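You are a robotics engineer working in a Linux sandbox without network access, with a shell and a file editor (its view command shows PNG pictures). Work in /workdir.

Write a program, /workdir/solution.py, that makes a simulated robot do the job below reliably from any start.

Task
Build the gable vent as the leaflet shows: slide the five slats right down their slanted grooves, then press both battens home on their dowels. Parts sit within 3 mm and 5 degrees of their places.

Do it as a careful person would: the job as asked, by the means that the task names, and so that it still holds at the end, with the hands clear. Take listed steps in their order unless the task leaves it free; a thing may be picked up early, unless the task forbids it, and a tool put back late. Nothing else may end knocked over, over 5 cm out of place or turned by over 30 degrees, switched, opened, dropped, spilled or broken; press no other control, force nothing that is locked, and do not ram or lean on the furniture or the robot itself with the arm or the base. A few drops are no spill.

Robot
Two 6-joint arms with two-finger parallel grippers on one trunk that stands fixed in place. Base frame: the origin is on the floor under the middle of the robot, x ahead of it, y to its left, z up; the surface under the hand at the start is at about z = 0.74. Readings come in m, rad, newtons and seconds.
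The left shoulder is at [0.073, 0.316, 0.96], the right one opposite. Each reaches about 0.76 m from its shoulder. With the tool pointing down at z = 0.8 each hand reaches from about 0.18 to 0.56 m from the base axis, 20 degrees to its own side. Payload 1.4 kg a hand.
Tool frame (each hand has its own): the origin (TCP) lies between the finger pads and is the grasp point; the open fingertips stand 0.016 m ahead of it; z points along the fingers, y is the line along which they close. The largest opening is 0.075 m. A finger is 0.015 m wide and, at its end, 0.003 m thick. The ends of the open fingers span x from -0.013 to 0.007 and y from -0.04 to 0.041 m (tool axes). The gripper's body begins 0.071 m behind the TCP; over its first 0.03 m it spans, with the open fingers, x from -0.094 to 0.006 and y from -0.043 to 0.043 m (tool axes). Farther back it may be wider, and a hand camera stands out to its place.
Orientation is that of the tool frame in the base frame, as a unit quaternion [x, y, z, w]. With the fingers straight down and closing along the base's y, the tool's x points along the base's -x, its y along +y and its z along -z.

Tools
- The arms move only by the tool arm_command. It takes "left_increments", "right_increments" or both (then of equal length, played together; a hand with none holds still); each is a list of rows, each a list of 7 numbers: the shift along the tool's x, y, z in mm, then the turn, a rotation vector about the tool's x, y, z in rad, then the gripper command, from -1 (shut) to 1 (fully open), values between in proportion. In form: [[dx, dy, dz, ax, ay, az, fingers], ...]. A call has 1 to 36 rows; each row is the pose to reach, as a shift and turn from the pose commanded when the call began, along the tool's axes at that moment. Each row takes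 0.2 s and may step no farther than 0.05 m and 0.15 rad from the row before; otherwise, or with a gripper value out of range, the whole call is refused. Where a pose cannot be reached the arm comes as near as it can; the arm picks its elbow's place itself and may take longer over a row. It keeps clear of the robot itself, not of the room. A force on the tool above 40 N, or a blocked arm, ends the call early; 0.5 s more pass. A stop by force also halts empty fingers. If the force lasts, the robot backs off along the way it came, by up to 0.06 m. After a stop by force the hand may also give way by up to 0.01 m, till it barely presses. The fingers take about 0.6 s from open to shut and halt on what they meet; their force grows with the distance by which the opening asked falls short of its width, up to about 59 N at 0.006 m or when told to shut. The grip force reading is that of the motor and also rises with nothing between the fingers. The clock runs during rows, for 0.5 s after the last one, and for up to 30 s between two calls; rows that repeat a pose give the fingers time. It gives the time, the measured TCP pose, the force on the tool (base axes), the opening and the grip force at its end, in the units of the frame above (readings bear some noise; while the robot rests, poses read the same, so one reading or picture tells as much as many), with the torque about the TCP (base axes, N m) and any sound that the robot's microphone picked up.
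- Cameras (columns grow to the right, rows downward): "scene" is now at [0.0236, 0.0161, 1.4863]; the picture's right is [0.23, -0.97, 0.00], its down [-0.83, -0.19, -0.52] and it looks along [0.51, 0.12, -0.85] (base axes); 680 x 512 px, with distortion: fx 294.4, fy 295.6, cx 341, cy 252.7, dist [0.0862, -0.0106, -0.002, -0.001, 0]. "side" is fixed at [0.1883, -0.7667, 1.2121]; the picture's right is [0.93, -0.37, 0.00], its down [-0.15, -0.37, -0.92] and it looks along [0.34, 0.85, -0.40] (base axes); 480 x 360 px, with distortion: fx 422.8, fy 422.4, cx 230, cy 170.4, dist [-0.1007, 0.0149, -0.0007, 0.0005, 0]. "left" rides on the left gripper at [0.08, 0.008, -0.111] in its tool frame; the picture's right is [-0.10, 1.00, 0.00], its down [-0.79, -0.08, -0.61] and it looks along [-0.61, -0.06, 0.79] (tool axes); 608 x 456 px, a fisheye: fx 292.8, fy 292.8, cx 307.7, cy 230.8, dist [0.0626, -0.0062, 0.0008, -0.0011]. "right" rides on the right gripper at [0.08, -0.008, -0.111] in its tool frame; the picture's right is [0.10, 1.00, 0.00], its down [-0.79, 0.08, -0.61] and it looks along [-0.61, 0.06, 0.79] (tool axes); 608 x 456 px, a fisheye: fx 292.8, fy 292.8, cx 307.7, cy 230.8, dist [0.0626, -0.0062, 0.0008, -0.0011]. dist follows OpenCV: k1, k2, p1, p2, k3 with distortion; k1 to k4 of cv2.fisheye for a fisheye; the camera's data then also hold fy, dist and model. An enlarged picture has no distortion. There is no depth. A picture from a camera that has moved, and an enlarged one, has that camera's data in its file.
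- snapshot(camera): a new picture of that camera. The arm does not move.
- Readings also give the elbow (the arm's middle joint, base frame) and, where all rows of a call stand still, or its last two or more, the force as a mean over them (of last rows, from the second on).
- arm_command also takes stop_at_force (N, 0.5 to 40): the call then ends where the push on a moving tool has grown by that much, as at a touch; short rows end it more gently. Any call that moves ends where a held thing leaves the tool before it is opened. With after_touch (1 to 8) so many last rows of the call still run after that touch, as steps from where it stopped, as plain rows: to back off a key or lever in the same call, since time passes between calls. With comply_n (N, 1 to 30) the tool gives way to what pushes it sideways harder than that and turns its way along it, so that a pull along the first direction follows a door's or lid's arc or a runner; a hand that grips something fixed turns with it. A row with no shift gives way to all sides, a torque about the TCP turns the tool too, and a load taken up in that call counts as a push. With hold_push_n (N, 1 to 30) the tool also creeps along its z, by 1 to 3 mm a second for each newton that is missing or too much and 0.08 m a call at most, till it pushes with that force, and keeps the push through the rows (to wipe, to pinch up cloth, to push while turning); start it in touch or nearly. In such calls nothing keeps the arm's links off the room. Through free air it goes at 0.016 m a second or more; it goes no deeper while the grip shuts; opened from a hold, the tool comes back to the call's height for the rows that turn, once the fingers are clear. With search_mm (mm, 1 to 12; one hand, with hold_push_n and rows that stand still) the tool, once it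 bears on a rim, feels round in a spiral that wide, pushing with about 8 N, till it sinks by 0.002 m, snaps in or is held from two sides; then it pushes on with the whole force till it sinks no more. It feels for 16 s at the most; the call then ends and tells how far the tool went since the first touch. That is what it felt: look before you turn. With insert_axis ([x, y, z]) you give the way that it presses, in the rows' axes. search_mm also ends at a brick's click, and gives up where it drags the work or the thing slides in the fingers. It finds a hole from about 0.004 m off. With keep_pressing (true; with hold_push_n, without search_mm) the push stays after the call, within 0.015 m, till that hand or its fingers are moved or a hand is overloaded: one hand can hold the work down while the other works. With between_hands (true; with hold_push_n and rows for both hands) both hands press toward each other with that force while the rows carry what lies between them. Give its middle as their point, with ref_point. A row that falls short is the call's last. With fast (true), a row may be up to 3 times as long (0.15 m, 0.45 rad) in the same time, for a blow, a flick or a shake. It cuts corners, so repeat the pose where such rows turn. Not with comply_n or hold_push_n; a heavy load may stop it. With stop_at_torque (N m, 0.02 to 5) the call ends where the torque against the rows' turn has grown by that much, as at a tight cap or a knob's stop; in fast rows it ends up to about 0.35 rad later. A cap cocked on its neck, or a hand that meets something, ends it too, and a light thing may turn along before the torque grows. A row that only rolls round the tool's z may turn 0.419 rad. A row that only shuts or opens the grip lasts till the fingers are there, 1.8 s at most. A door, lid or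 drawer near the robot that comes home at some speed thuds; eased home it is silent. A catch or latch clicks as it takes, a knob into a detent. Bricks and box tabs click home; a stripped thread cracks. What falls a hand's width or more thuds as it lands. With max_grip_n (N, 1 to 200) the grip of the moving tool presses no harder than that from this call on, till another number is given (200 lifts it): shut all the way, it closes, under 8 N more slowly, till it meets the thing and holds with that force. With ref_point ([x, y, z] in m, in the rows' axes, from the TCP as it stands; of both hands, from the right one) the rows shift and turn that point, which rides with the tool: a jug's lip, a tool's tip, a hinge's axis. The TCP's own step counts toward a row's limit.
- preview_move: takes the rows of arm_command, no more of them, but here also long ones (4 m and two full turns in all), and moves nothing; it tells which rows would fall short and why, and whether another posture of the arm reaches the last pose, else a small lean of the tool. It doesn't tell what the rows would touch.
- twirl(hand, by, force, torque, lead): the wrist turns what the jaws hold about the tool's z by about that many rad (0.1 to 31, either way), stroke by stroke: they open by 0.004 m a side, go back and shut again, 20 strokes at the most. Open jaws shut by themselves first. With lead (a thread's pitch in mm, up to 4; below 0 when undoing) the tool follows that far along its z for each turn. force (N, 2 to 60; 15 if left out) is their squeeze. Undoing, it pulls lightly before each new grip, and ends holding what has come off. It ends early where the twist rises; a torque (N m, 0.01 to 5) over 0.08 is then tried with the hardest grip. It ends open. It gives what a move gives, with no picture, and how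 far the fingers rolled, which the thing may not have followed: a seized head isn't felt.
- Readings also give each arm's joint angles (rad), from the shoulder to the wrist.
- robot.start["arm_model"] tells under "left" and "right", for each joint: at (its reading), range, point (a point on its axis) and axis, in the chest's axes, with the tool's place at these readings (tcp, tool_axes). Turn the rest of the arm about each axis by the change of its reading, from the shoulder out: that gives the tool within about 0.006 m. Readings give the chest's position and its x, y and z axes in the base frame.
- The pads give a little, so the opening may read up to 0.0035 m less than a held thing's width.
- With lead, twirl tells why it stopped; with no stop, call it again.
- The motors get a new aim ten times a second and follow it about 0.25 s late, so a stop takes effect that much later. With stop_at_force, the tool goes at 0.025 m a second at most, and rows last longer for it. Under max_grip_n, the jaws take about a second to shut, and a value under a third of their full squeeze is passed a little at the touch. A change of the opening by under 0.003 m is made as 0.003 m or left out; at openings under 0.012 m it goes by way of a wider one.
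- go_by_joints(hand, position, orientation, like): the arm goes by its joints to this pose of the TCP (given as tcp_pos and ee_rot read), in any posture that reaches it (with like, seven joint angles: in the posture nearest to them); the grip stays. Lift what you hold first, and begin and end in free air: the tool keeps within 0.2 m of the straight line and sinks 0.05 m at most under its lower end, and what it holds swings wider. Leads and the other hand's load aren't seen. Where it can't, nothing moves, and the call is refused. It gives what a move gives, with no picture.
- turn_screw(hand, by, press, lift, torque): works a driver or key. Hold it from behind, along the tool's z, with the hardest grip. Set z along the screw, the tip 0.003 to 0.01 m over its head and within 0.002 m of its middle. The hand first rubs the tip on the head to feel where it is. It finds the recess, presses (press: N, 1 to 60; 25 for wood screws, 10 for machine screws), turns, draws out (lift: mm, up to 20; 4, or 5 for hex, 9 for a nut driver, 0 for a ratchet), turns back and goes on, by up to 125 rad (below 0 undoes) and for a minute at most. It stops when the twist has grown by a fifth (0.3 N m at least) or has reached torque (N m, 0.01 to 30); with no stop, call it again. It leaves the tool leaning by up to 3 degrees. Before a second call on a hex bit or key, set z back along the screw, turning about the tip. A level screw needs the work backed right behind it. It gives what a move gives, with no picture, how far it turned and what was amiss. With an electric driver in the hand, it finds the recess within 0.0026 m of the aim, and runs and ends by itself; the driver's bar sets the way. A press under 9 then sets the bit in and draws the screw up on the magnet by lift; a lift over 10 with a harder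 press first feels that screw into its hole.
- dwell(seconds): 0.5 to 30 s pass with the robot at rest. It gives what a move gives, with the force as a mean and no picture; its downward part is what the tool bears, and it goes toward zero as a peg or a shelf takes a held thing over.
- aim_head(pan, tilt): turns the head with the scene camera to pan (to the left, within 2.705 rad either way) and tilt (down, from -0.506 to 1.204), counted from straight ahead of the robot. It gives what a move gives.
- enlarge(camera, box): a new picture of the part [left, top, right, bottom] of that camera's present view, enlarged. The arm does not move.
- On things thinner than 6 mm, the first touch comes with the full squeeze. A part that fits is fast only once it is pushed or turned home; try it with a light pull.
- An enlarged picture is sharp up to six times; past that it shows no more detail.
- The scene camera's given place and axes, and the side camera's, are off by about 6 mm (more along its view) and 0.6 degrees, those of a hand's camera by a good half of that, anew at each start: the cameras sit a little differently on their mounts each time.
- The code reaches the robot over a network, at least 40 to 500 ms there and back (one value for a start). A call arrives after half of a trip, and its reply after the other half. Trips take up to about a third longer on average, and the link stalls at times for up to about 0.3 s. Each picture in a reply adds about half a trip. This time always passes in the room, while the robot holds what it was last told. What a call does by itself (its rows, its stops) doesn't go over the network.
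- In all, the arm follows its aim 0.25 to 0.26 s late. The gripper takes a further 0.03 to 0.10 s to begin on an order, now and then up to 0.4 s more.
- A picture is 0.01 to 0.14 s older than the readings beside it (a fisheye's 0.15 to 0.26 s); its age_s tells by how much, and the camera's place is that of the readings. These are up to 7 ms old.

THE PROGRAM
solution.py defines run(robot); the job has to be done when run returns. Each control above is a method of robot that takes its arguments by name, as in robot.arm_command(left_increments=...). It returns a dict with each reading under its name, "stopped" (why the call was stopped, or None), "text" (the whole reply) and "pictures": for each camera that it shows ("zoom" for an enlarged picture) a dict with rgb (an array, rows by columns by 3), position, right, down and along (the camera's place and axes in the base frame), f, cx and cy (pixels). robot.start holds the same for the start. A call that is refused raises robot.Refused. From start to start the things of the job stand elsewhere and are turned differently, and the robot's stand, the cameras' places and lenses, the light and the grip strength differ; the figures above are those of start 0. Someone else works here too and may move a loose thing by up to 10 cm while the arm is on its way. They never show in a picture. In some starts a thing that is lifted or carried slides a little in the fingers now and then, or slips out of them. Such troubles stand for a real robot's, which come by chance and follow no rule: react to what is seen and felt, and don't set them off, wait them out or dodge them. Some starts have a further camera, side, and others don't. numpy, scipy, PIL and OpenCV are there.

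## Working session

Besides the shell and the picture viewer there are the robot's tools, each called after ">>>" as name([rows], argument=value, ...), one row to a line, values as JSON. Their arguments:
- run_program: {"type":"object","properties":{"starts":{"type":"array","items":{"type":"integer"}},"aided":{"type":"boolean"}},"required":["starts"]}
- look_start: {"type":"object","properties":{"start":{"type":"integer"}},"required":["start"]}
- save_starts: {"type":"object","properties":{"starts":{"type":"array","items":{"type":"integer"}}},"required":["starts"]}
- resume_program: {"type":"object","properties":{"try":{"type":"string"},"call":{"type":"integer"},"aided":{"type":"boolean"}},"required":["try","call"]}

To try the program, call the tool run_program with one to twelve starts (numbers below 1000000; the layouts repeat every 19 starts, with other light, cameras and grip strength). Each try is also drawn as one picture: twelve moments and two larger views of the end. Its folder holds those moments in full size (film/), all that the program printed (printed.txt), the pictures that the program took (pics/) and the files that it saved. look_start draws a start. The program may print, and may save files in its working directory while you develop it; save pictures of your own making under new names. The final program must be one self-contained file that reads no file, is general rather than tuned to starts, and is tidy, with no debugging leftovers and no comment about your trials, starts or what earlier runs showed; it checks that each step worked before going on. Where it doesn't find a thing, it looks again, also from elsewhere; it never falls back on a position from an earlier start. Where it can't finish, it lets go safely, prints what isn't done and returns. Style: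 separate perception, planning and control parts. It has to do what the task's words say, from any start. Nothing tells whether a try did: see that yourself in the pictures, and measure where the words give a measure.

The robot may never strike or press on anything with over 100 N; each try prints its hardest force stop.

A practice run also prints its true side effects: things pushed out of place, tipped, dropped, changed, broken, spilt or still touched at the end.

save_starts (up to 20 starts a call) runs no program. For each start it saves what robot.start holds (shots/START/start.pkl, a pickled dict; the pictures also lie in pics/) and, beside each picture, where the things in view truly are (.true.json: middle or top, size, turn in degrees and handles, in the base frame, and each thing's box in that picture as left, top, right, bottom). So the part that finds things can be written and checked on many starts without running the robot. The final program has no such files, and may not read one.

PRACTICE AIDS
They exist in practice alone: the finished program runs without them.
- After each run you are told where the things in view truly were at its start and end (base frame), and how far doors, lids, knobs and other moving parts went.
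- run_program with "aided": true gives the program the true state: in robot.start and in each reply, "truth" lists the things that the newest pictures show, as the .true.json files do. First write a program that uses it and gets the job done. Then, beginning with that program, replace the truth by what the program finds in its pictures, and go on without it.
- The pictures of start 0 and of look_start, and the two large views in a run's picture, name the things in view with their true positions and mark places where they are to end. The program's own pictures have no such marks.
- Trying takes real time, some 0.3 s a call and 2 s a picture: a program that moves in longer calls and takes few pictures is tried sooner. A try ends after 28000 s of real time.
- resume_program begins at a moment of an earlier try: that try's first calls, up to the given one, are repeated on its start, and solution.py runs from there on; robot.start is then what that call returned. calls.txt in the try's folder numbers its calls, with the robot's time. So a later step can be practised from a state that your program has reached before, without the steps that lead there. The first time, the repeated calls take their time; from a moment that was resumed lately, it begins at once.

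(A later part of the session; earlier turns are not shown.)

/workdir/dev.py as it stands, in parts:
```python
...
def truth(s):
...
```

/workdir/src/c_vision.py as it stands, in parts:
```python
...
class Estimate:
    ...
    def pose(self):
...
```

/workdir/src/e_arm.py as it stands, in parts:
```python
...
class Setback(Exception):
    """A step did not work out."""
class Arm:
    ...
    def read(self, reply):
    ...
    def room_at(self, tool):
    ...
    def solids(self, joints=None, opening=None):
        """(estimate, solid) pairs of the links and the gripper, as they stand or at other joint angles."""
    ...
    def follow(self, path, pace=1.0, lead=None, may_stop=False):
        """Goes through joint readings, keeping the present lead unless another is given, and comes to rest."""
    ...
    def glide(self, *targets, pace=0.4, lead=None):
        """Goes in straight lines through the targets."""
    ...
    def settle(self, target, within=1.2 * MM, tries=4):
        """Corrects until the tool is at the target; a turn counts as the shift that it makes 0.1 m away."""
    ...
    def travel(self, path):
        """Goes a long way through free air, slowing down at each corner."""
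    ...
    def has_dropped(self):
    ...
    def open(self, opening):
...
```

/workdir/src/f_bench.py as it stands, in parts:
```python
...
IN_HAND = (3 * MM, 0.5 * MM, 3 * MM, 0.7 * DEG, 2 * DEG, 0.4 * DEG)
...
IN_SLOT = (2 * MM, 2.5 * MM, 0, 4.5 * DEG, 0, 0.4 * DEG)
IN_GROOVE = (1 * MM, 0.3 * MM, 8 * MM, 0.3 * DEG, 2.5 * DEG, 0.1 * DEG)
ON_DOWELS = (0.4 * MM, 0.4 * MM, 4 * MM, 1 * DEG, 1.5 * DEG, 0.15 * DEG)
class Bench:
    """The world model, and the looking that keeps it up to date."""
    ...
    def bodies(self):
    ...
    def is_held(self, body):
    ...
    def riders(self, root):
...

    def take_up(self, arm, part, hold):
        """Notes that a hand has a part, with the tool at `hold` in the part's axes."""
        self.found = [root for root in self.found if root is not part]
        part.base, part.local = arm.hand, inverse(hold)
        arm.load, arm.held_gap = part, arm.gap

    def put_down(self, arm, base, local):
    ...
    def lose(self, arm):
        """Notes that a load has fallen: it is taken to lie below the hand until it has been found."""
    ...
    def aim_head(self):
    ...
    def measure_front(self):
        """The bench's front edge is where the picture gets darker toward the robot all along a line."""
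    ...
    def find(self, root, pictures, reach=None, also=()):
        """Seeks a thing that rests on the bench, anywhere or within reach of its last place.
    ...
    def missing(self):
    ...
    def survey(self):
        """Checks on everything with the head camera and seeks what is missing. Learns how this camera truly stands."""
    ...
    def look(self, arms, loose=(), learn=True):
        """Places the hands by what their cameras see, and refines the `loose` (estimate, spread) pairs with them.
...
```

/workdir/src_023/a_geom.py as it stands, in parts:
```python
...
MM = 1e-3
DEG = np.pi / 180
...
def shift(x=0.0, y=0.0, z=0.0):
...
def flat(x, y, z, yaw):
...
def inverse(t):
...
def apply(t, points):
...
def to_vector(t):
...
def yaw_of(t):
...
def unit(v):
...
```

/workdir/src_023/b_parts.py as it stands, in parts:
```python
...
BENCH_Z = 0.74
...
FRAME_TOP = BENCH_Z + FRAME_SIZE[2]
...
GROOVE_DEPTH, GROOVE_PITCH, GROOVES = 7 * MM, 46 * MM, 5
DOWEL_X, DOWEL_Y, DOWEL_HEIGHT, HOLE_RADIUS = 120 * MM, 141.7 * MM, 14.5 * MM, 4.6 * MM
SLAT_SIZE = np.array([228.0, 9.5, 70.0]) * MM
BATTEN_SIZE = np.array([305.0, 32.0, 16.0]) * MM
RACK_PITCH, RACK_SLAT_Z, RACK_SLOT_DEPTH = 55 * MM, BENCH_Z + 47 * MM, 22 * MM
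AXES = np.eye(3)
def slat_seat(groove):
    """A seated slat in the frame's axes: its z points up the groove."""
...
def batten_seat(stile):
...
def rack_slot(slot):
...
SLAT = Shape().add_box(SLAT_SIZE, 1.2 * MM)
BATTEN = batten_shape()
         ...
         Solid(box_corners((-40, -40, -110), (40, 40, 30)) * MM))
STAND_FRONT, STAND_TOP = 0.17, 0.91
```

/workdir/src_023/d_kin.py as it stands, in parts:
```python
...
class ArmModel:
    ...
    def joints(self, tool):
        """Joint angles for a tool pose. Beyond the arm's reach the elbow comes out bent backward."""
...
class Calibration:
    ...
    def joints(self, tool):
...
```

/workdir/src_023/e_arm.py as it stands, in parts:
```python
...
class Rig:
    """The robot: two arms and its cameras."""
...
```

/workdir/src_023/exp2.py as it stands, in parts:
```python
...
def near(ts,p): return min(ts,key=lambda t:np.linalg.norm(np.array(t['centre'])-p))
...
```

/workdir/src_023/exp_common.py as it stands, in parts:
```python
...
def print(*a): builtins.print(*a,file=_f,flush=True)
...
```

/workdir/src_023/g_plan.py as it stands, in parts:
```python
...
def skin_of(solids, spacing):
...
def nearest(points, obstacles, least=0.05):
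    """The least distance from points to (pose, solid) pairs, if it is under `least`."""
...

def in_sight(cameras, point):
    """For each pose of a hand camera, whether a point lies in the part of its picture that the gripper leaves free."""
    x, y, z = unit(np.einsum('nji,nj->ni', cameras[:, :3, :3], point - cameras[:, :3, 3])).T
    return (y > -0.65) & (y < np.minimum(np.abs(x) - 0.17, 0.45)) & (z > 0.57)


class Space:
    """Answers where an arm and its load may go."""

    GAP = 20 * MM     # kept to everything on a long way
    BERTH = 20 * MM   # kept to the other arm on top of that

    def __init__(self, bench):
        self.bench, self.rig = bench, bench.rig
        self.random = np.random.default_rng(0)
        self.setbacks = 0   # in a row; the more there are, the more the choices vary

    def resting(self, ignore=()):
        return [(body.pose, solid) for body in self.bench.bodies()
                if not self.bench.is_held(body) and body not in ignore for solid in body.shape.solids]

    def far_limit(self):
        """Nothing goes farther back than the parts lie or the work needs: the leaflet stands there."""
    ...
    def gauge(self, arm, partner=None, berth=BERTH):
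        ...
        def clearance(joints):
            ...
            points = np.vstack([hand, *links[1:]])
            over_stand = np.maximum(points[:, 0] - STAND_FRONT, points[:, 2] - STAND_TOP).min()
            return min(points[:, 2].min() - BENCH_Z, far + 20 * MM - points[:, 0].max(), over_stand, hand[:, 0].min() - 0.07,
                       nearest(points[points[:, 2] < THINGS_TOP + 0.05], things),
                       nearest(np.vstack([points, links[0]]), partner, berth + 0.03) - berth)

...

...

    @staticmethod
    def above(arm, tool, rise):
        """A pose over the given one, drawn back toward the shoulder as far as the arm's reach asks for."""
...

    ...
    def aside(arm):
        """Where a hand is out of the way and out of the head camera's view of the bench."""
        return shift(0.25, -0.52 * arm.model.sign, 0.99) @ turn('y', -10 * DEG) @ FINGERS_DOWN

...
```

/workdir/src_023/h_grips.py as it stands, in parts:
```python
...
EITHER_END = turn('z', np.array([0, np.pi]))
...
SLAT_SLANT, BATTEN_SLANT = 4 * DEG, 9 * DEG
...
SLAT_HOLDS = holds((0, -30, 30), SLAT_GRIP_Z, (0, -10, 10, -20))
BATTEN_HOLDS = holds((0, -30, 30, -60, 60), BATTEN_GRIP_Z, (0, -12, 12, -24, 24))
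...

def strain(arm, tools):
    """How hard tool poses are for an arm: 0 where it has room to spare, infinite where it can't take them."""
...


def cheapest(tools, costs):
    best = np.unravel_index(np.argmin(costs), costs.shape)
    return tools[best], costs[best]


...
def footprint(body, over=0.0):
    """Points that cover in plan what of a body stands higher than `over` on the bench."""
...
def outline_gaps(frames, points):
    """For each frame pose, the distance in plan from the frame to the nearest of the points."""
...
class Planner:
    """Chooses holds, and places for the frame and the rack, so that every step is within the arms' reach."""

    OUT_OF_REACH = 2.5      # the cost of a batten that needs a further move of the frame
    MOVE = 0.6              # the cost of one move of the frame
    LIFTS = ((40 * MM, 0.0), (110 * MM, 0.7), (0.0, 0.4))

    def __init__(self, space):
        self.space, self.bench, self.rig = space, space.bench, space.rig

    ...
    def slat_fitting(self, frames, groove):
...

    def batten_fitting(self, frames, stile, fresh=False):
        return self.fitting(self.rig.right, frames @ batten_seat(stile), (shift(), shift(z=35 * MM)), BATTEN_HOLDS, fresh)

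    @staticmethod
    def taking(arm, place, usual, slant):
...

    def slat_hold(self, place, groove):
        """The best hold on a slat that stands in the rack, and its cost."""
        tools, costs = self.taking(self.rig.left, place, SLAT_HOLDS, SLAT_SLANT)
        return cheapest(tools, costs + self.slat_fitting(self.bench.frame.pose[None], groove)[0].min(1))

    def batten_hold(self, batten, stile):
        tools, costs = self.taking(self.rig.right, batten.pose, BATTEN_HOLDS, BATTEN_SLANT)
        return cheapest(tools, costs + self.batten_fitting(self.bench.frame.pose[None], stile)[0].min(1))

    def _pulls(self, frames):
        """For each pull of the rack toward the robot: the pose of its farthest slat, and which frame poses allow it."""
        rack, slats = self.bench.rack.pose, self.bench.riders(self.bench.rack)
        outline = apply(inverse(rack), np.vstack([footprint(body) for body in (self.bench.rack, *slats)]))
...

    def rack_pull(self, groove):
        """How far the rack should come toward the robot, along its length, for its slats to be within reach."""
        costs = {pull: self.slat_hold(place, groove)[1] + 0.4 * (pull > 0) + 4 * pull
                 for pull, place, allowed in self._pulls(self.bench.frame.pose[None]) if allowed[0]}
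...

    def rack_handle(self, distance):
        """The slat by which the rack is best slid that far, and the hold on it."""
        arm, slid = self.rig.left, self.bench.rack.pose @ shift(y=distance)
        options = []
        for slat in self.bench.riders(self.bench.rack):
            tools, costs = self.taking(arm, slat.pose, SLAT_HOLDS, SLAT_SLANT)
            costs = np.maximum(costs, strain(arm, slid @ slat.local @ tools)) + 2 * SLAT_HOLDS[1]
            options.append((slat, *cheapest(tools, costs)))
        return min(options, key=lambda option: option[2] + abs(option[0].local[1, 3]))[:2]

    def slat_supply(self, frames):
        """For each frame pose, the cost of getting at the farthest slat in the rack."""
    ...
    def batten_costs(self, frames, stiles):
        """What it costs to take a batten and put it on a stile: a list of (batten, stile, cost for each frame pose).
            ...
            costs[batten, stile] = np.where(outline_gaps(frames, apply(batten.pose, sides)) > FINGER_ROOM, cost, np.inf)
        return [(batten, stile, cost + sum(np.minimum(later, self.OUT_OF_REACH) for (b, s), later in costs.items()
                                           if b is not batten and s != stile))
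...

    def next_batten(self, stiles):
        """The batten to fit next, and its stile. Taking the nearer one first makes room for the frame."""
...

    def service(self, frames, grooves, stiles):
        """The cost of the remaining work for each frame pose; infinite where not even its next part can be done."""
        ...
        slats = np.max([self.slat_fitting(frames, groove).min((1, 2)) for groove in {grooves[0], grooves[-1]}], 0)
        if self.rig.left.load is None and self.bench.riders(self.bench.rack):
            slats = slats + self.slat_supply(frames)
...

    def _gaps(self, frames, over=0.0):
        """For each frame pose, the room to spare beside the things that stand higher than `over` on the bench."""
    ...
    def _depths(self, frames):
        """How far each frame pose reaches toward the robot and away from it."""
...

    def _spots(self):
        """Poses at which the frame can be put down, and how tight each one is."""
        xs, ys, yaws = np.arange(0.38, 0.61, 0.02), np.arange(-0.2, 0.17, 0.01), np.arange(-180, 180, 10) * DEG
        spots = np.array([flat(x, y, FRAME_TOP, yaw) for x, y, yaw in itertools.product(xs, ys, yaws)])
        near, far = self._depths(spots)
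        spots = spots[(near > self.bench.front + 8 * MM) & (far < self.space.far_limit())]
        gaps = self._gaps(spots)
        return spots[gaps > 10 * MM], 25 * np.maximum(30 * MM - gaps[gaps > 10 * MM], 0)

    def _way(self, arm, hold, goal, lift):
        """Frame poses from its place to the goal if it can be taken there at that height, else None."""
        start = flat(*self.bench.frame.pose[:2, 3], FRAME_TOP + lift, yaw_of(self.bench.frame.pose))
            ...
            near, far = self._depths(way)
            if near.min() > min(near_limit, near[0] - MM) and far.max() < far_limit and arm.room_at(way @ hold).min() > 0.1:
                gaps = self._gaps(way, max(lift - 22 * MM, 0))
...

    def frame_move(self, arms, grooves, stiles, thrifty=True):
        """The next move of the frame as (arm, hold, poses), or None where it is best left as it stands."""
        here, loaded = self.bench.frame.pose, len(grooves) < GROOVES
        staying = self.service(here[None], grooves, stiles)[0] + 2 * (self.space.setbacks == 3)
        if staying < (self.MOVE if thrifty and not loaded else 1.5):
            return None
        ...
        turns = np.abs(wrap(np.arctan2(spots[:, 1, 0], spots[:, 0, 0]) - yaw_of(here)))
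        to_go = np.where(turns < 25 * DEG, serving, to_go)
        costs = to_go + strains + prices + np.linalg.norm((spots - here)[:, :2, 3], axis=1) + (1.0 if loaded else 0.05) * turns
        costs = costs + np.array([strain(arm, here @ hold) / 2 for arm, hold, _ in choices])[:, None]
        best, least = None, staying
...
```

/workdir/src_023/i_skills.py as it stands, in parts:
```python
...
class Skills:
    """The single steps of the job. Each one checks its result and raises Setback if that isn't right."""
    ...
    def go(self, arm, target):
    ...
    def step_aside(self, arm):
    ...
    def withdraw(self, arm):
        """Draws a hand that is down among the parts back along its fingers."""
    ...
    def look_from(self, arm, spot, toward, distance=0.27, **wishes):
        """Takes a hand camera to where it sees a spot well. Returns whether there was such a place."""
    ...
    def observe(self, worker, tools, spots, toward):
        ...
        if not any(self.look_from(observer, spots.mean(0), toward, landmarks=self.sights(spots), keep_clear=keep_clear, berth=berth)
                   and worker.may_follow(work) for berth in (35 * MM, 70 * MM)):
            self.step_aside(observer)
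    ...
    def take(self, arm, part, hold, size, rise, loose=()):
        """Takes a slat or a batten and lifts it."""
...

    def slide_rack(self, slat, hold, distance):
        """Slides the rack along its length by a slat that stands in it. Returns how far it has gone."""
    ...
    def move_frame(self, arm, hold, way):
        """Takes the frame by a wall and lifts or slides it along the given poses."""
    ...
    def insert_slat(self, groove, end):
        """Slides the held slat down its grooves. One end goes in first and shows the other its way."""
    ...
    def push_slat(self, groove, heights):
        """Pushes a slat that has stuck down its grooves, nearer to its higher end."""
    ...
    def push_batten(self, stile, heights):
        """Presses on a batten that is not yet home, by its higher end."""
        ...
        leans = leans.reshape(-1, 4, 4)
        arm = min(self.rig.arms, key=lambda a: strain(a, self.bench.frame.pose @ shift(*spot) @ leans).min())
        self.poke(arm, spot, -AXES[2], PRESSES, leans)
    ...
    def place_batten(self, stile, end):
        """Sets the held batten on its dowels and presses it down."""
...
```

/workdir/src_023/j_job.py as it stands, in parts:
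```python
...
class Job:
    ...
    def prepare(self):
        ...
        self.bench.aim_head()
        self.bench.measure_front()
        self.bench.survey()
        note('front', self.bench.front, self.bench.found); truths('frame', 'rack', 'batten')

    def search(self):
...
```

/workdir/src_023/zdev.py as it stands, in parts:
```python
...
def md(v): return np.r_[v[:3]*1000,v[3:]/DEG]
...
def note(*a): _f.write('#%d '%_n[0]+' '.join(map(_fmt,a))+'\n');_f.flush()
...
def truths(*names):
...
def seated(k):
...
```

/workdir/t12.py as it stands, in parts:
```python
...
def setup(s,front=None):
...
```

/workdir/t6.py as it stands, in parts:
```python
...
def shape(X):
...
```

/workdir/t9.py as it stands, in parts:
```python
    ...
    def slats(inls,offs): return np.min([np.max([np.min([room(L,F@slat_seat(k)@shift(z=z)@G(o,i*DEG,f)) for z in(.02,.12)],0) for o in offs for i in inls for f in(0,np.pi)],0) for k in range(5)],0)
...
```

```bash
cd /workdir && python3 - <<'EOF'
def sub(f,a,b,n=1):
    s=open(f).read(); assert s.count(a)>=1,(f,a); open(f,'w').write(s.replace(a,b) if n==0 else s.replace(a,b,n))
f='src/b_parts.py'
sub(f,"STAND_FRONT, STAND_TOP = 0.17, 0.91","STAND_FRONT, STAND_TOP, TRUNK_FRONT = 0.17, 0.91, 0.02")
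f='src/g_plan.py'
sub(f,'''def in_sight(cameras, point):''','''def gap_to_stand(points):
    return np.maximum(points[..., 0] - STAND_FRONT, points[..., 2] - STAND_TOP)


def in_sight(cameras, point):''')
sub(f,"    BERTH = 20 * MM   # kept to the other arm on top of that\n","""    BERTH = 35 * MM   # kept to the other arm on top of that
    # Where the gripper, its camera and the wrist stand out farthest, in the tool's axes.
    EXTREMES = np.array([(-95, -45, -71), (-95, 45, -71), (100, 0, -113), (-44, 0, -170), (-44, 0, -270)]) * MM
""")
sub(f,'''    def resting(self, ignore=()):
        return [(body.pose, solid) for body in self.bench.bodies()
                if not self.bench.is_held(body) and body not in ignore for solid in body.shape.solids]
''','''    def strain(self, arm, tools):
        """How hard tool poses are for an arm: 0 where it has room to spare, infinite where it can't take them."""
        room = arm.room_at(tools)
        extremes = np.swapaxes(tools[..., :3, :3] @ self.EXTREMES.T + tools[..., :3, 3:], -1, -2)
        gap = (np.minimum(gap_to_stand(extremes), extremes[..., 0] - TRUNK_FRONT) - (0, 0, 0.02, 0.04, 0.04)).min(-1)
        cost = 4 * np.maximum(0.35 - room, 0) + 6 * np.maximum(0.25 - room, 0) + 25 * np.maximum(0.04 - gap, 0)
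        return np.where((room < max(0.13 - 0.015 * self.setbacks, 0.06)) | (gap < 10 * MM), np.inf, cost)

    def resting(self):
        return [(body.pose, solid) for body in self.bench.bodies() if not self.bench.is_held(body) for solid in body.shape.solids]
''')
sub(f,'''            over_stand = np.maximum(points[:, 0] - STAND_FRONT, points[:, 2] - STAND_TOP).min()
            return min(points[:, 2].min() - BENCH_Z, far + 20 * MM - points[:, 0].max(), over_stand, hand[:, 0].min() - 0.07,
''','''            return min(points[:, 2].min() - BENCH_Z, far + 20 * MM - points[:, 0].max(),
                       gap_to_stand(points).min(), hand[:, 0].min() - TRUNK_FRONT,
''')
sub(f,"shift(0.25, -0.52 * arm.model.sign, 0.99)","shift(0.29, -0.52 * arm.model.sign, 1.0)")
f='src/h_grips.py'
s=open(f).read()
a=s.index('def strain(arm, tools):');b=s.index('def cheapest(')
s=s[:a]+s[b:]
s=s.replace('strain(arm','self.strain(arm')
s=s.replace('''    @staticmethod
    def fitting(arm,''','''    def fitting(self, arm,''').replace('''    @staticmethod
    def taking(arm,''','''    def taking(self, arm,''')
s=s.replace("self.space, self.bench, self.rig = space, space.bench, space.rig","self.space, self.bench, self.rig, self.strain = space, space.bench, space.rig, space.strain")
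a=s.index('    def _spots(self):');b=s.index('    def _way(')
s=s[:a]+'''    def _spots(self):
        """Poses at which the frame can be put down, and how tight each one is."""
        spots = np.array([flat(0, y, FRAME_TOP, yaw) for y in np.arange(-0.2, 0.17, 0.01) for yaw in np.arange(-180, 180, 10) * DEG])
        spots[:, 0, 3] = self.bench.front + self._depths(spots)[1]
        spots = np.vstack([shift(margin * MM) @ spots for margin in (-15, -4, 8, 25, 45, 65, 85, 105, 125, 145)])
        spots = spots[self._depths(spots)[1] < self.space.far_limit()]
        gaps = self._gaps(spots)
        tightness = 25 * (np.maximum(30 * MM - gaps, 0) + np.maximum(self.bench.front + 8 * MM - self._depths(spots)[0], 0))
        return spots[gaps > 10 * MM], tightness[gaps > 10 * MM]

'''+s[b:]
s=s.replace("near.min() > min(near_limit, near[0] - MM)","near.min() > min(near_limit, near[0], near[-1]) - 10 * MM")
s=s.replace('''    def frame_move(self, arms, grooves, stiles, thrifty=True):
        """The next move of the frame as (arm, hold, poses), or None where it is best left as it stands."""
        here, loaded = self.bench.frame.pose, len(grooves) < GROOVES
        staying = self.service(here[None], grooves, stiles)[0] + 2 * (self.space.setbacks == 3)
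''','''    def frame_move(self, arms, grooves, stiles, thrifty=True, elsewhere=False):
        """The next move of the frame as (arm, hold, poses), or None where it is best left as it stands.
        With `elsewhere`, its present place has proved to be a bad one."""
        here, loaded = self.bench.frame.pose, len(grooves) < GROOVES
        staying = self.service(here[None], grooves, stiles)[0] + 3 * elsewhere
''')
s=s.replace('''        to_go = np.where(turns < 25 * DEG, serving, to_go)
        costs = to_go + strains + prices + np.linalg.norm((spots - here)[:, :2, 3], axis=1) + (1.0 if loaded else 0.05) * turns
''','''        distances = np.linalg.norm((spots - here)[:, :2, 3], axis=1)
        to_go = np.where(turns < 25 * DEG, serving, to_go) + 3 * (elsewhere & (turns < 20 * DEG) & (distances < 40 * MM))
        costs = to_go + strains + prices + distances + (1.0 if loaded else 0.05) * turns
''')
open(f,'w').write(s)
f='src/i_skills.py'
sub(f,'strain(arm,','self.space.strain(arm,',0)
sub(f,'strain(a, ','self.space.strain(a, ',0)
sub(f,"for berth in (35 * MM, 70 * MM)","for berth in (45 * MM, 80 * MM)")
f='src/j_job.py'
sub(f,'''        self.bench.measure_front()
        self.bench.survey()
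''','''        self.bench.survey()
        self.bench.measure_front()
''')
EOF
time python3 t12.py
```

```text
0 front 0.276 (522,93,804|-77) slat 0.00 0.08 pull 70 (0.00) bat 1 0.70 ->l[   0 -143](456,-40,804|-80) bat -1 0.40 4s
1 front 0.276 (495,-68,804|-82) slat 0.17 0.18 pull 110 (0.17) bat -1 0.70 bat 1 0.20 1s
2 front 0.276 (506,-95,804|-89) ->r[   0 -143](494,-80,844|-90) slat 0.17 0.14 pull 70 (0.19) bat -1 0.70 bat 1 0.20 1s
3 front 0.276 (499,30,804|-11) ->r[   0 -143](480,30,844|-60) slat 0.17 0.69 pull 60 (0.17) bat -1 0.70 bat 1 0.40 2s
4 front 0.288 (538,-12,804|-88) ->r[   0 -143](505,-20,844|-80) slat 0.02 0.14 pull 60 (0.02) bat -1 1.00 bat 1 0.20 1s
5 front 0.276 (485,8,804|-97) ->r[   0 -143](493,-70,844|-80) slat 0.17 0.28 pull 70 (0.17) bat 1 0.20 bat -1 0.43 2s
6 front 0.228 (425,9,804|80) ->r[-118    0](363,-0,844|180) slat 0.00 0.00 pull 120 (0.00) bat -1 0.40 bat 1 0.30 1s
7 front 0.280 (522,113,804|-96) ->l[   0 -143](497,80,844|-100) slat 0.00 0.14 pull 120 (0.00) bat 1 0.20 ->l[   0 -143](441,-60,804|-90) bat -1 0.40 2s
8 front 0.330 (576,-21,804|6) ->r[-118    0](498,-70,844|-80) slat 0.17 0.17 pull 80 (0.17) bat -1 0.61 bat 1 0.20 1s
9 front 0.334 (554,-67,804|-68) ->r[   0 -143](514,-60,844|-80) slat 0.19 0.14 pull 70 (0.44) bat -1 0.70 bat 1 0.20 2s
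10 front 0.276 (514,29,804|78) ->l[  0 143](388,20,844|-180) slat 0.00 0.00 pull 0 (0.25) bat 1 0.00 bat -1 1.08 1s
11 front 0.296 (504,-128,804|-81) slat 0.63 0.35 pull 60 (0.63) bat 1 0.20 bat -1 0.40 1s
12 front 0.274 (527,-114,804|84) ->r[-118    0](386,-100,844|180) slat 0.00 0.00 pull 90 (0.00) bat 1 0.20 ->r[  0 143](409,-90,804|180) bat -1 0.57 1s
13 front 0.286 (463,14,804|-84) slat 0.00 0.59 pull 90 (0.00) bat 1 0.20 bat -1 1.96 0s
14 front 0.284 (512,85,804|-88) slat 0.00 0.14 pull 50 (0.00) bat 1 0.40 ->l[   0 -143](445,-60,804|-90) bat -1 0.40 1s
15 front 0.338 (557,-111,804|77) ->r[  0 143](550,-110,844|110) ->r[  0 143](473,-110,844|-180) slat 0.17 0.00 pull 50 (0.41) bat 1 0.20 ->r[  0 143](475,-140,804|170) bat -1 1.86 3s
16 front 0.284 (497,42,804|14) ->r[   0 -143](488,30,844|-60) slat 0.17 0.54 pull 90 (0.17) bat -1 0.70 bat 1 0.40 2s
17 front 0.270 (472,26,804|-175) slat 0.00 0.00 pull 110 (0.00) bat 1 0.00 ->l[   0 -143](405,-90,804|-180) bat -1 0.40 2s
18 front 0.286 (475,58,804|-84) ->l[-118    0](507,50,844|-60) slat 0.17 0.17 pull 40 (0.17) bat -1 1.00 bat 1 0.70 2s
real	0m29.881s
user	0m28.814s
sys	0m1.004s
```

```bash
cd /workdir && cat > t21.py <<'EOF'
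from t12 import *
for s in range(19):
    rig,B,S,P=setup(s)
    print(s,'%.3f'%B.front,f(B.frame.pose),f(B.rack.pose),*[f(b.pose) for b in B.battens],'gaps %.0f %.0f'%(outline_gaps(B.frame.pose[None],footprint(B.rack))[0]*1000,min(outline_gaps(B.frame.pose[None],footprint(b))[0] for b in B.battens)*1000),np.round(rig.left.model.base,3))
print(set(t['name'] for t in truth(0)))
EOF
python3 t21.py
```

```text
0 0.276 (522,93,804|-77) (473,440,787|-75) (543,-273,748|168) (575,-129,748|10) gaps 132 77 [0.06 0.3  0.96]
1 0.276 (495,-68,804|-82) (545,272,787|-68) (498,-423,748|11) (503,-286,748|171) gaps 88 30 [0.06 0.3  0.96]
2 0.276 (506,-95,804|-89) (515,278,787|-118) (504,-265,748|-2) (538,-353,748|172) gaps 106 19 [0.06 0.3  0.96]
3 0.276 (499,30,804|-11) (499,386,787|-112) (450,-203,748|-2) (495,-277,748|-2) gaps 88 46 [0.06 0.3  0.96]
4 0.288 (538,-12,804|-88) (488,273,787|-87) (507,-222,748|4) (522,-387,748|178) gaps 72 60 [0.06 0.3  0.96]
5 0.276 (485,8,804|-97) (494,318,787|-81) (563,-250,748|10) (579,-357,748|0) gaps 63 71 [0.06 0.3  0.96]
6 0.228 (425,9,804|80) (541,332,787|-85) (471,-215,748|-3) (509,-283,748|-176) gaps 94 55 [0.06 0.3  0.96]
7 0.280 (522,113,804|-96) (525,447,787|-69) (502,-290,748|-154) (528,-120,748|-4) gaps 68 83 [0.06 0.3  0.96]
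8 0.330 (576,-21,804|6) (511,345,787|-72) (500,-251,748|2) (523,-323,748|-175) gaps 107 48 [0.06 0.3  0.96]
9 0.334 (554,-67,804|-68) (523,251,787|-89) (520,-463,748|6) (560,-300,748|8) gaps 52 46 [0.06 0.3  0.96]
10 0.276 (514,29,804|78) (462,374,787|-59) (457,-205,748|16) (584,-376,748|-1) gaps 45 28 [0.06 0.3  0.96]
11 0.296 (504,-128,804|-81) (519,248,787|-72) (502,-340,748|11) (523,-516,748|-157) gaps 137 61 [0.06 0.3  0.96]
12 0.274 (527,-114,804|84) (516,200,787|-114) (526,-291,748|0) (528,-438,748|-1) gaps 62 17 [0.06 0.3  0.96]
13 0.286 (463,14,804|-84) (523,313,787|-97) (481,-168,748|-1) (570,-257,748|-4) gaps 51 21 [0.06 0.3  0.96]
14 0.284 (512,85,804|-88) (467,382,787|-75) (490,-307,748|-169) (553,-124,748|175) gaps 58 49 [0.06 0.3  0.96]
15 0.338 (557,-111,804|77) (503,224,787|-104) (553,-333,748|1) (578,-540,748|49) gaps 100 38 [0.06 0.3  0.96]
16 0.284 (497,42,804|14) (512,387,787|-85) (509,-325,748|-178) (514,-185,748|1) gaps 78 29 [0.06 0.3  0.96]
17 0.270 (472,26,804|-175) (530,336,787|-86) (504,-206,748|9) (536,-324,748|1) gaps 64 55 [0.06 0.3  0.96]
18 0.286 (475,58,804|-84) (463,384,787|-72) (511,-192,748|-2) (565,-331,748|178) gaps 87 88 [0.06 0.3  0.96]
{'cedar batten', 'vent frame', 'slat rack', 'cedar slat'}
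```

```bash
cd /workdir && cat > t22.py <<'EOF'
from t12 import *
def synth(seed):
    r=np.random.default_rng(seed);rig,B,S,P=setup(0)
    while True:
        B.front=r.choice([.276,.276,r.uniform(.228,.34)])
        yaw=(r.choice([-90,-90,-90,0,90,180])+r.uniform(-22,22))*DEG
        B.frame.local=flat(B.front+r.uniform(.178,.25),r.uniform(-.13,.115),FRAME_TOP,yaw);F=B.frame.pose
        B.rack.local=flat(r.uniform(.46,.545),F[1,3]+r.uniform(.28,.38),RACK_SLAT_Z,(-90+r.uniform(-30,30))*DEG)
        for b,(lo,hi) in zip(B.battens,((.17,.27),(.26,.43))):
            b.local=flat(r.uniform(.45,.585),F[1,3]-r.uniform(lo,hi),BENCH_Z+.008,r.normal()*14*DEG)
        bg=nearest(apply(B.battens[0].pose,skin_of(tuple(BATTEN.solids),.01)),[(B.battens[1].pose,BATTEN.solids[0])])
        if outline_gaps(F[None],footprint(B.slats[0]))[0]>.03 and min(outline_gaps(F[None],footprint(b))[0] for b in [B.rack]+B.slats)>.04 and min(outline_gaps(F[None],footprint(b))[0] for b in B.battens)>.015 and bg>.025 and P._depths(F[None])[0][0]>B.front: return rig,B,S,P
def play(rig,B,S,P):
    out='front %.3f %s'%(B.front,f(B.frame.pose));worst=0;n=0
    def mv(gr,st):
        nonlocal out,n
        for i in range(5):
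            m=P.frame_move(rig.arms,gr,st)
            if m is None: break
            n+=1;out+=' ->%s%s'%(m[0].side[0],f(m[2][-1]));B.frame.local=flat(*m[2][-1][:2,3],FRAME_TOP,yaw_of(m[2][-1]))
    mv([4,3,2,1,0],[-1,1])
    F=B.frame.pose[None]
    c=[P.slat_fitting(F,4).min(),P.slat_fitting(F,0).min()]
    pull=P.rack_pull(4);c+=[P.slat_hold(B.rack.pose@shift(y=-pull)@B.slats[4].local,4)[1]];out+=' slat %.2f %.2f pull %.0f %.2f'%(c[0],c[1],pull*1000,c[2])
    for k,b in enumerate(B.slats): b.base=B.frame;b.local=slat_seat(k)
    st=[-1,1]
    while st:
        mv([],st)
        b,k=P.next_batten(st);c+=[P.batten_hold(b,k)[1]];out+=' bat %d %.2f'%(k,c[-1])
        st.remove(k);b.base=B.frame;b.local=batten_seat(k)
    return max(c),n,out
if __name__=='__main__':
    for seed in range(int(sys.argv[1]),int(sys.argv[2])):
        a=synth(seed);desc=' '.join(f(b.pose) for b in [a[1].rack]+a[1].battens)
        w,n,out=play(*a)
        if w>2.5 or n>3: print(seed,out,'|',desc,flush=True)
EOF
(python3 t22.py 0 100 > v/s0.txt &  python3 t22.py 100 200 > v/s1.txt; wait); cat v/s0.txt v/s1.txt | cut -c1-260
```

```text
90 front 0.276 (484,41,804|91) ->l(411,60,844|-180) slat 0.00 0.00 pull 40 0.11 bat 1 0.20 bat -1 inf | (471,391,787|-69) (506,-129,748|2) (563,-306,748|9)
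```

```bash
cd /workdir && cat > t23.py <<'EOF'
from t22 import *
rig,B,S,P=synth(90)
B.frame.local=flat(.411,.06,FRAME_TOP,np.pi)
for k,b in enumerate(B.slats): b.base=B.frame;b.local=slat_seat(k)
print([(B.battens.index(b),k,c) for b,k,c in P.batten_costs(B.frame.pose[None],[-1,1])])
b,k=P.next_batten([-1,1]);print(B.battens.index(b),k);b.base=B.frame;b.local=batten_seat(k)
sp,t=P._spots();sv=P.service(sp,[],[-1]);print(len(sp),np.isfinite(sv).sum(),[(f(sp[i]),round(sv[i],2)) for i in np.argsort(sv)[:5]])
lib.note=print
print(P.frame_move(rig.arms,[],[-1]))
EOF
python3 t23.py
```

```text
[(0, -1, array([inf])), (0, 1, array([inf])), (1, -1, array([inf])), (1, 1, array([2.7]))]
1 1
674 301 [('(413,70,804|10)', np.float64(0.1)), ('(493,90,804|10)', np.float64(0.1)), ('(388,90,804|0)', np.float64(0.1)), ('(413,90,804|-10)', np.float64(0.1)), ('(413,90,804|10)', np.float64(0.1))]
frame move inf inf None
None
```

```bash
cd /workdir && python3 - <<'EOF'
def sub(f,a,b,n=1):
    s=open(f).read(); assert s.count(a)>=1,(f,a); open(f,'w').write(s.replace(a,b) if n==0 else s.replace(a,b,n))
f='src/h_grips.py'
sub(f,'''    OUT_OF_REACH = 2.5      # the cost of a batten that needs a further move of the frame
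''','''    LATER = 2.5             # the cost of a batten that needs a further move of the frame
    MEANWHILE = 6.0         # the cost of holding a batten while the frame is moved
''')
sub(f,'self.OUT_OF_REACH','self.LATER',0)
sub(f,'''    def batten_fitting(self, frames, stile, fresh=False):
        return self.fitting(self.rig.right, frames @ batten_seat(stile), (shift(), shift(z=35 * MM)), BATTEN_HOLDS, fresh)
''','''    def batten_fitting(self, frames, stile, fresh=False):
        costs = self.fitting(self.rig.right, frames @ batten_seat(stile), (shift(), shift(z=35 * MM)), BATTEN_HOLDS, fresh)
        return np.minimum(costs, self.MEANWHILE + BATTEN_HOLDS[1][:, None]) if fresh else costs
''')
sub(f,"self.batten_fitting(self.bench.frame.pose[None], stile)[0].min(1))","self.batten_fitting(self.bench.frame.pose[None], stile, fresh=True)[0].min(1))")
sub(f,'''def cheapest(tools, costs):
    best = np.unravel_index(np.argmin(costs), costs.shape)
    return tools[best], costs[best]
''','''def cheapest(options, costs):
    if not np.isfinite(costs).any():
        raise Setback('a step is out of reach')
    return options[np.unravel_index(np.argmin(costs), costs.shape)]
''')
sub(f,'''    def slat_hold(self, place, groove):
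        """The best hold on a slat that stands in the rack, and its cost."""
        tools, costs = self.taking(self.rig.left, place, SLAT_HOLDS, SLAT_SLANT)
        return cheapest(tools, costs + self.slat_fitting(self.bench.frame.pose[None], groove)[0].min(1))
''','''    def slat_holds(self, place, groove):
        """The holds on a slat that stands in the rack, and what it costs to take and fit it with each."""
        tools, costs = self.taking(self.rig.left, place, SLAT_HOLDS, SLAT_SLANT)
        return tools, costs + self.slat_fitting(self.bench.frame.pose[None], groove)[0].min(1)
''')
sub(f,"self.slat_hold(place, groove)[1] + 0.4","self.slat_holds(place, groove)[1].min() + 0.4")
sub(f,'''        options = []
        for slat in self.bench.riders(self.bench.rack):
            tools, costs = self.taking(arm, slat.pose, SLAT_HOLDS, SLAT_SLANT)
            costs = np.maximum(costs, self.strain(arm, slid @ slat.local @ tools)) + 2 * SLAT_HOLDS[1]
            options.append((slat, *cheapest(tools, costs)))
        return min(options, key=lambda option: option[2] + abs(option[0].local[1, 3]))[:2]
''','''        options = []
        for slat in self.bench.racked():
            tools, costs = self.taking(arm, slat.pose, SLAT_HOLDS, SLAT_SLANT)
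            costs = np.maximum(costs, self.strain(arm, slid @ slat.local @ tools)) + 2 * SLAT_HOLDS[1]
            options.append((slat, tools, costs + abs(slat.local[1, 3])))
        slat, tools, costs = min(options, key=lambda option: option[2].min())
        return slat, cheapest(tools, costs)
''')
sub(f,"self.bench.rack.pose, self.bench.riders(self.bench.rack)","self.bench.rack.pose, self.bench.racked()")
sub(f,"and self.bench.riders(self.bench.rack):","and self.bench.racked():")
sub(f,'''    def service(self, frames''','''    def parking(self, arm):
        """Where the arm can best set its load down: a slat in the rack, a batten on a free part of the bench.
        Returns what the part then rides on, and its pose on that."""
        bench, part = self.bench, arm.load
        if part.shape is SLAT:
            base, places = bench.rack, np.array(bench.empty_slots())
        else:
            xs, ys, yaws = bench.front + np.arange(0.16, 0.27, 0.05), np.arange(-0.55, 0.56, 0.05), np.arange(-40, 41, 20) * DEG
            base, skin, things = None, skin_of(tuple(BATTEN.solids), 20 * MM), self.space.resting()
            places = [flat(x, y, BENCH_Z + BATTEN_SIZE[2] / 2, yaw) for x, y, yaw in itertools.product(xs, ys, yaws)]
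            places = np.array([place for place in places if nearest(apply(place, skin), things) > 40 * MM])
        places = places.reshape(-1, 1, 4, 4) @ EITHER_END
        tools = (places if base is None else base.pose @ places) @ inverse(part.local)
        return base, cheapest(places, self.strain(arm, tools) + self.strain(arm, shift(z=40 * MM) @ tools) + tools[..., 0, 3])

    def service(self, frames''')

f='src/f_bench.py'
sub(f,'''    def take_up(self''','''    def racked(self):
        """The slats that stand in the rack, from the nearest to the farthest."""
        return sorted(self.riders(self.rack), key=lambda slat: slat.local[1, 3])

    def empty_slots(self):
        slots = [rack_slot(slot) for slot in range(GROOVES)]
        return [slot for slot in slots if all(abs(slat.local[1, 3] - slot[1, 3]) > RACK_PITCH / 2 for slat in self.racked())]

    def take_up(self''')

f='src/i_skills.py'
sub(f,'''        tool, cost = cheapest(tools, self.space.strain(arm, frame.pose @ tools) + 0.1 * np.arange(len(tools)))
        if not np.isfinite(cost):
            raise Setback(f'the {arm.side} arm does not reach the spot to push on')
''','''        tool = cheapest(tools, self.space.strain(arm, frame.pose @ tools) + 0.1 * np.arange(len(tools)))
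''')
sub(f,'''    def slide_rack(self''','''    def set_down(self, arm, base, local):
        """Stands the held part on the bench or in the rack."""
        part, width = arm.load, arm.gap
        place = local if base is None else base.pose @ local
        self.go(arm, self.space.above(arm, place @ inverse(part.local), 70 * MM))
        self.bench.look([arm], [(part, IN_HAND)])
        arm.settle(shift(z=35 * MM) @ place @ inverse(part.local))
        rest = arm.lead
        arm.glide(shift(z=-3 * MM) @ place @ inverse(part.local), pace=0.15)
        if part.pose[2, 3] > place[2, 3] + 12 * MM:
            raise Setback('the part does not go down where it is to stand')
        arm.follow([arm.joints], lead=rest)
        self.bench.put_down(arm, base, local)
        arm.open(width + 20 * MM)
        self.withdraw(arm)

    def slide_rack(self''')
EOF
cat > src/j_job.py <<'EOF'


# =============================================================================
# The job
# =============================================================================

class Job:
    """Keeps track of what is left to do and picks the next step from the state of things."""

    PATIENCE = 28   # steps, good or bad, that one part may take
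    REMEDIES = {3: 'move the frame', 5: 'take a new hold', 7: 'move the frame'}   # by the number of setbacks in a row

    def __init__(self, robot):
        self.rig = Rig(robot)
        self.bench = Bench(self.rig)
        self.space = Space(self.bench)
        self.planner = Planner(self.space)
        self.skills = Skills(self.rig, self.bench, self.space)
        self.grooves = list(reversed(range(GROOVES)))   # the empty ones, in the leaflet's order
        self.stiles = [-1, 1]
        self.check = None   # makes sure of the part that was fitted last
        self.rack_shift = 0.0
        self.calibrated, self.upset, self.remedy = False, False, None

    def prepare(self):
        for arm in self.rig.arms:
            arm.travel([arm.calibration.joints(self.space.aside(arm))])
        self.bench.aim_head()
        self.bench.survey()
        self.bench.measure_front()
        note('front', self.bench.front, self.bench.found); truths('frame', 'rack', 'batten')

    def search(self):
        """Looks for what is missing with the hand cameras, from place to place over the bench."""
        bench = self.bench
        for y in (0.1, 0.4, -0.1, -0.4):
            arm = self.rig.left if y > 0 else self.rig.right
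            self.skills.look_from(arm, np.array([bench.front + 0.22, y, BENCH_Z]), (-0.6, 0, 1), 0.38)
            pictures = bench.look([arm], learn=False).pictures
            for root in bench.missing():
                bench.find(root, pictures, also=[] if bench.found else [arm.hand])
            self.skills.step_aside(arm)
            if not bench.missing():
                return
        raise Setback('not all parts are to be found')

    def calibrate(self):
        """Lets each hand camera see the parts from a few places, which shows how its arm truly stands."""
        bench = self.bench
        for arm, things in ((self.rig.left, [bench.frame, bench.rack]), (self.rig.right, [bench.frame, bench.battens[0]])):
            for thing in things:
                self.skills.look_from(arm, thing.pose[:3, 3], unit(arm.model.base - thing.pose[:3, 3]) * 0.7 + AXES[2], 0.33)
                if not bench.find(thing, bench.look([arm]).pictures, 0.13):
                    raise Setback('a thing is not where it was')
        self.calibrated = True

    def step(self):
        if self.bench.front is None:
            return self.prepare()
        if self.upset:
            return self.recover()
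        if self.bench.missing():
            return self.search()
        if not self.calibrated:
            return self.calibrate()
        remedy, self.remedy = self.remedy, None
        free = [arm for arm in self.rig.arms if arm.load is None]
        if self.check is not None:
            return self.check()
        if remedy == 'take a new hold' and len(free) < 2:
            return self.park_loads()
        move = self.planner.frame_move(free, self.grooves, self.stiles, thrifty=self.rack_shift == 0 and len(free) == 2,
                                       elsewhere=remedy == 'move the frame')
        if move is not None:
            self.skills.move_frame(*move)
            note('frame', self.bench.frame); truths('frame')
        elif self.grooves:
            self.fit_slat(self.grooves[0]) if self.rig.left.load else self.fetch_slat(self.grooves[0])
        else:
            batten, stile = self.planner.next_batten(self.stiles)
            self.fit_batten(stile) if self.rig.right.load else self.fetch_batten(batten, stile)

    def slide_rack(self, distance):
        self.rack_shift += self.skills.slide_rack(*self.planner.rack_handle(distance), distance)
        note('rack', distance, self.rack_shift, self.bench.rack); truths('rack')

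    def fetch_slat(self, groove):
        """Takes the farthest slat, drawing the rack nearer if need be. The last slat serves to push the rack back."""
        *others, slat = self.bench.racked()
        pull = self.planner.rack_pull(groove) if others else self.rack_shift * (self.rack_shift < -25 * MM)
        if pull:
            return self.slide_rack(-pull)
        hold = cheapest(*self.planner.slat_holds(slat.pose, groove))
        note('take slat', md(to_vector(hold)))
        self.skills.take(self.rig.left, slat, hold, SLAT_SIZE, 95 * MM, [(slat, IN_SLOT)])

    def fit_slat(self, groove):
        slat = self.rig.left.load
        end = cheapest(EITHER_END, self.planner.slat_fitting(self.bench.frame.pose[None], groove)[0, 0])
        try:
            self.skills.insert_slat(groove, end)
        finally:
            if slat.base is self.bench.frame:
                self.grooves.remove(groove)
                self.check = functools.partial(self.check_slat, slat, groove)

    def check_slat(self, slat, groove):
        measure = functools.partial(self.skills.heights, slat, slat_seat(groove), SLAT_SIZE[0] / 2, IN_GROOVE)
        heights = measure()
        seated(groove)
        if heights.max() > 2.8 * MM:
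            self.skills.push_slat(groove, heights)
            if measure().max() > 4 * MM:
                raise Setback('a slat sticks in its grooves')
        self.check = None

    def fetch_batten(self, batten, stile):
        hold = self.planner.batten_hold(batten, stile)
        note('take batten', md(to_vector(hold)))
        self.skills.take(self.rig.right, batten, hold, BATTEN_SIZE, 100 * MM)

    def fit_batten(self, stile):
        batten, snaps = self.rig.right.load, self.rig.snaps
        end = cheapest(EITHER_END, self.planner.batten_fitting(self.bench.frame.pose[None], stile)[0, 0])
        try:
            self.skills.place_batten(stile, end)
        finally:
            if batten.base is self.bench.frame:
                self.stiles.remove(stile)
                self.check = functools.partial(self.check_batten, batten, stile, snaps)

    def check_batten(self, batten, stile, snaps):
        heights = self.skills.heights(batten, batten_seat(stile), DOWEL_Y, ON_DOWELS)
        truths('batten')
        if heights.max() < (3.5 if self.rig.snaps > snaps else 1.0) * MM:
            self.check = None
        else:
            self.skills.push_batten(stile, heights)

    def park_loads(self):
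        for arm in self.rig.arms:
            if arm.load is not None:
                self.skills.set_down(arm, *self.planner.parking(arm))

    def stand_clear(self):
        for arm in sorted(self.rig.arms, key=lambda arm: -arm.pose[2, 3]):
            if arm.has_dropped():
                self.bench.lose(arm)
            if arm.load is None and arm.opening < arm.gap - 3 * MM:
                arm.open(arm.gap + 18 * MM)
            self.skills.withdraw(arm)
            self.skills.step_aside(arm)

    def recover(self):
        self.stand_clear()
        self.bench.survey()
        self.upset = False

    def tidy_up(self):
        """Leaves nothing in the hands, the rack in its place and the hands clear."""
        self.stand_clear()
        self.park_loads()
        if self.rack_shift < -25 * MM and self.bench.racked():
            self.slide_rack(-self.rack_shift)
        self.stand_clear()

    def attempt(self, action):
        """Returns whether the action worked. If not, the next step is to get the hands clear and take stock."""
        try:
            action()
        except Exception as trouble:
            note('SETBACK', trouble); traced(trouble)
            self.space.setbacks += 1
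            self.upset, self.remedy, self.trouble = True, self.REMEDIES.get(self.space.setbacks), trouble
            return False
        return True

    def left_to_do(self):
        return len(self.grooves) + len(self.stiles) + (self.check is not None)

    def do(self):
        steps, fewest = 0, self.left_to_do()
        while self.left_to_do() and steps < self.PATIENCE:
            self.attempt(self.step)
            steps += 1
            if self.left_to_do() < fewest:
                steps, fewest, self.space.setbacks = 0, self.left_to_do(), 0
        if self.left_to_do():
            unsure = '' if self.check is None else ', and the part that was fitted last may not be home'
            print(f'Not done: {len(self.grooves)} slats and {len(self.stiles)} battens are not fitted{unsure} ({self.trouble}).')
        if not any(self.attempt(self.tidy_up) for _ in range(3)):
            print(f'Not done: clearing the hands ({self.trouble}).')


def run(robot):
    Job(robot).do()
EOF
sed -i "s/self.calibrated, self.upset, self.remedy = False, False, None/self.calibrated, self.upset = False, False\n        self.trouble, self.remedy = 'no step made headway', None/" src/j_job.py
cat >> src/zdev.py <<'EOF'
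def traced(e):
    if not isinstance(e,Setback):
        import traceback;note('Traceback',''.join(traceback.format_exception(e))[-1500:])
EOF
sed -i 's/P.slat_hold(\(.*\),4)\[1\]/P.slat_holds(\1,4)[1].min()/' t12.py t22.py
python3 - <<'EOF'
s=open('/workdir/t22.py').read()
s=s.replace("c+=[P.batten_hold(b,k)[1]];","""c+=[min(x[2][0] for x in P.batten_costs(B.frame.pose[None],st) if x[0] is b and x[1]==k)]
        if c[-1]>6:
            rig.right.gap=.03;B.take_up(rig.right,b,P.batten_hold(b,k));out+=' HOLD';arms=rig.arms;rig.arms=arms;mv([],st,[rig.left]);c[-1]=P.batten_fitting(B.frame.pose[None],k).min();rig.right.load=None
        """).replace("def mv(gr,st):","def mv(gr,st,arms=None):").replace("P.frame_move(rig.arms,gr,st)","P.frame_move(arms or rig.arms,gr,st)").replace("if w>2.5 or n>3","if w>4.5 or n>3 or 'HOLD' in out")
open('/workdir/t22.py','w').write(s)
EOF
python3 t22.py 90 91; ./build.sh
```

```text
90 front 0.276 (484,41,804|91) ->l(411,60,844|-180) slat 0.00 0.00 pull 40 0.11 bat 1 2.70 HOLD ->l(411,-150,804|-180) bat -1 0.29 | (471,391,787|-69) (506,-129,748|2) (563,-306,748|9)
```

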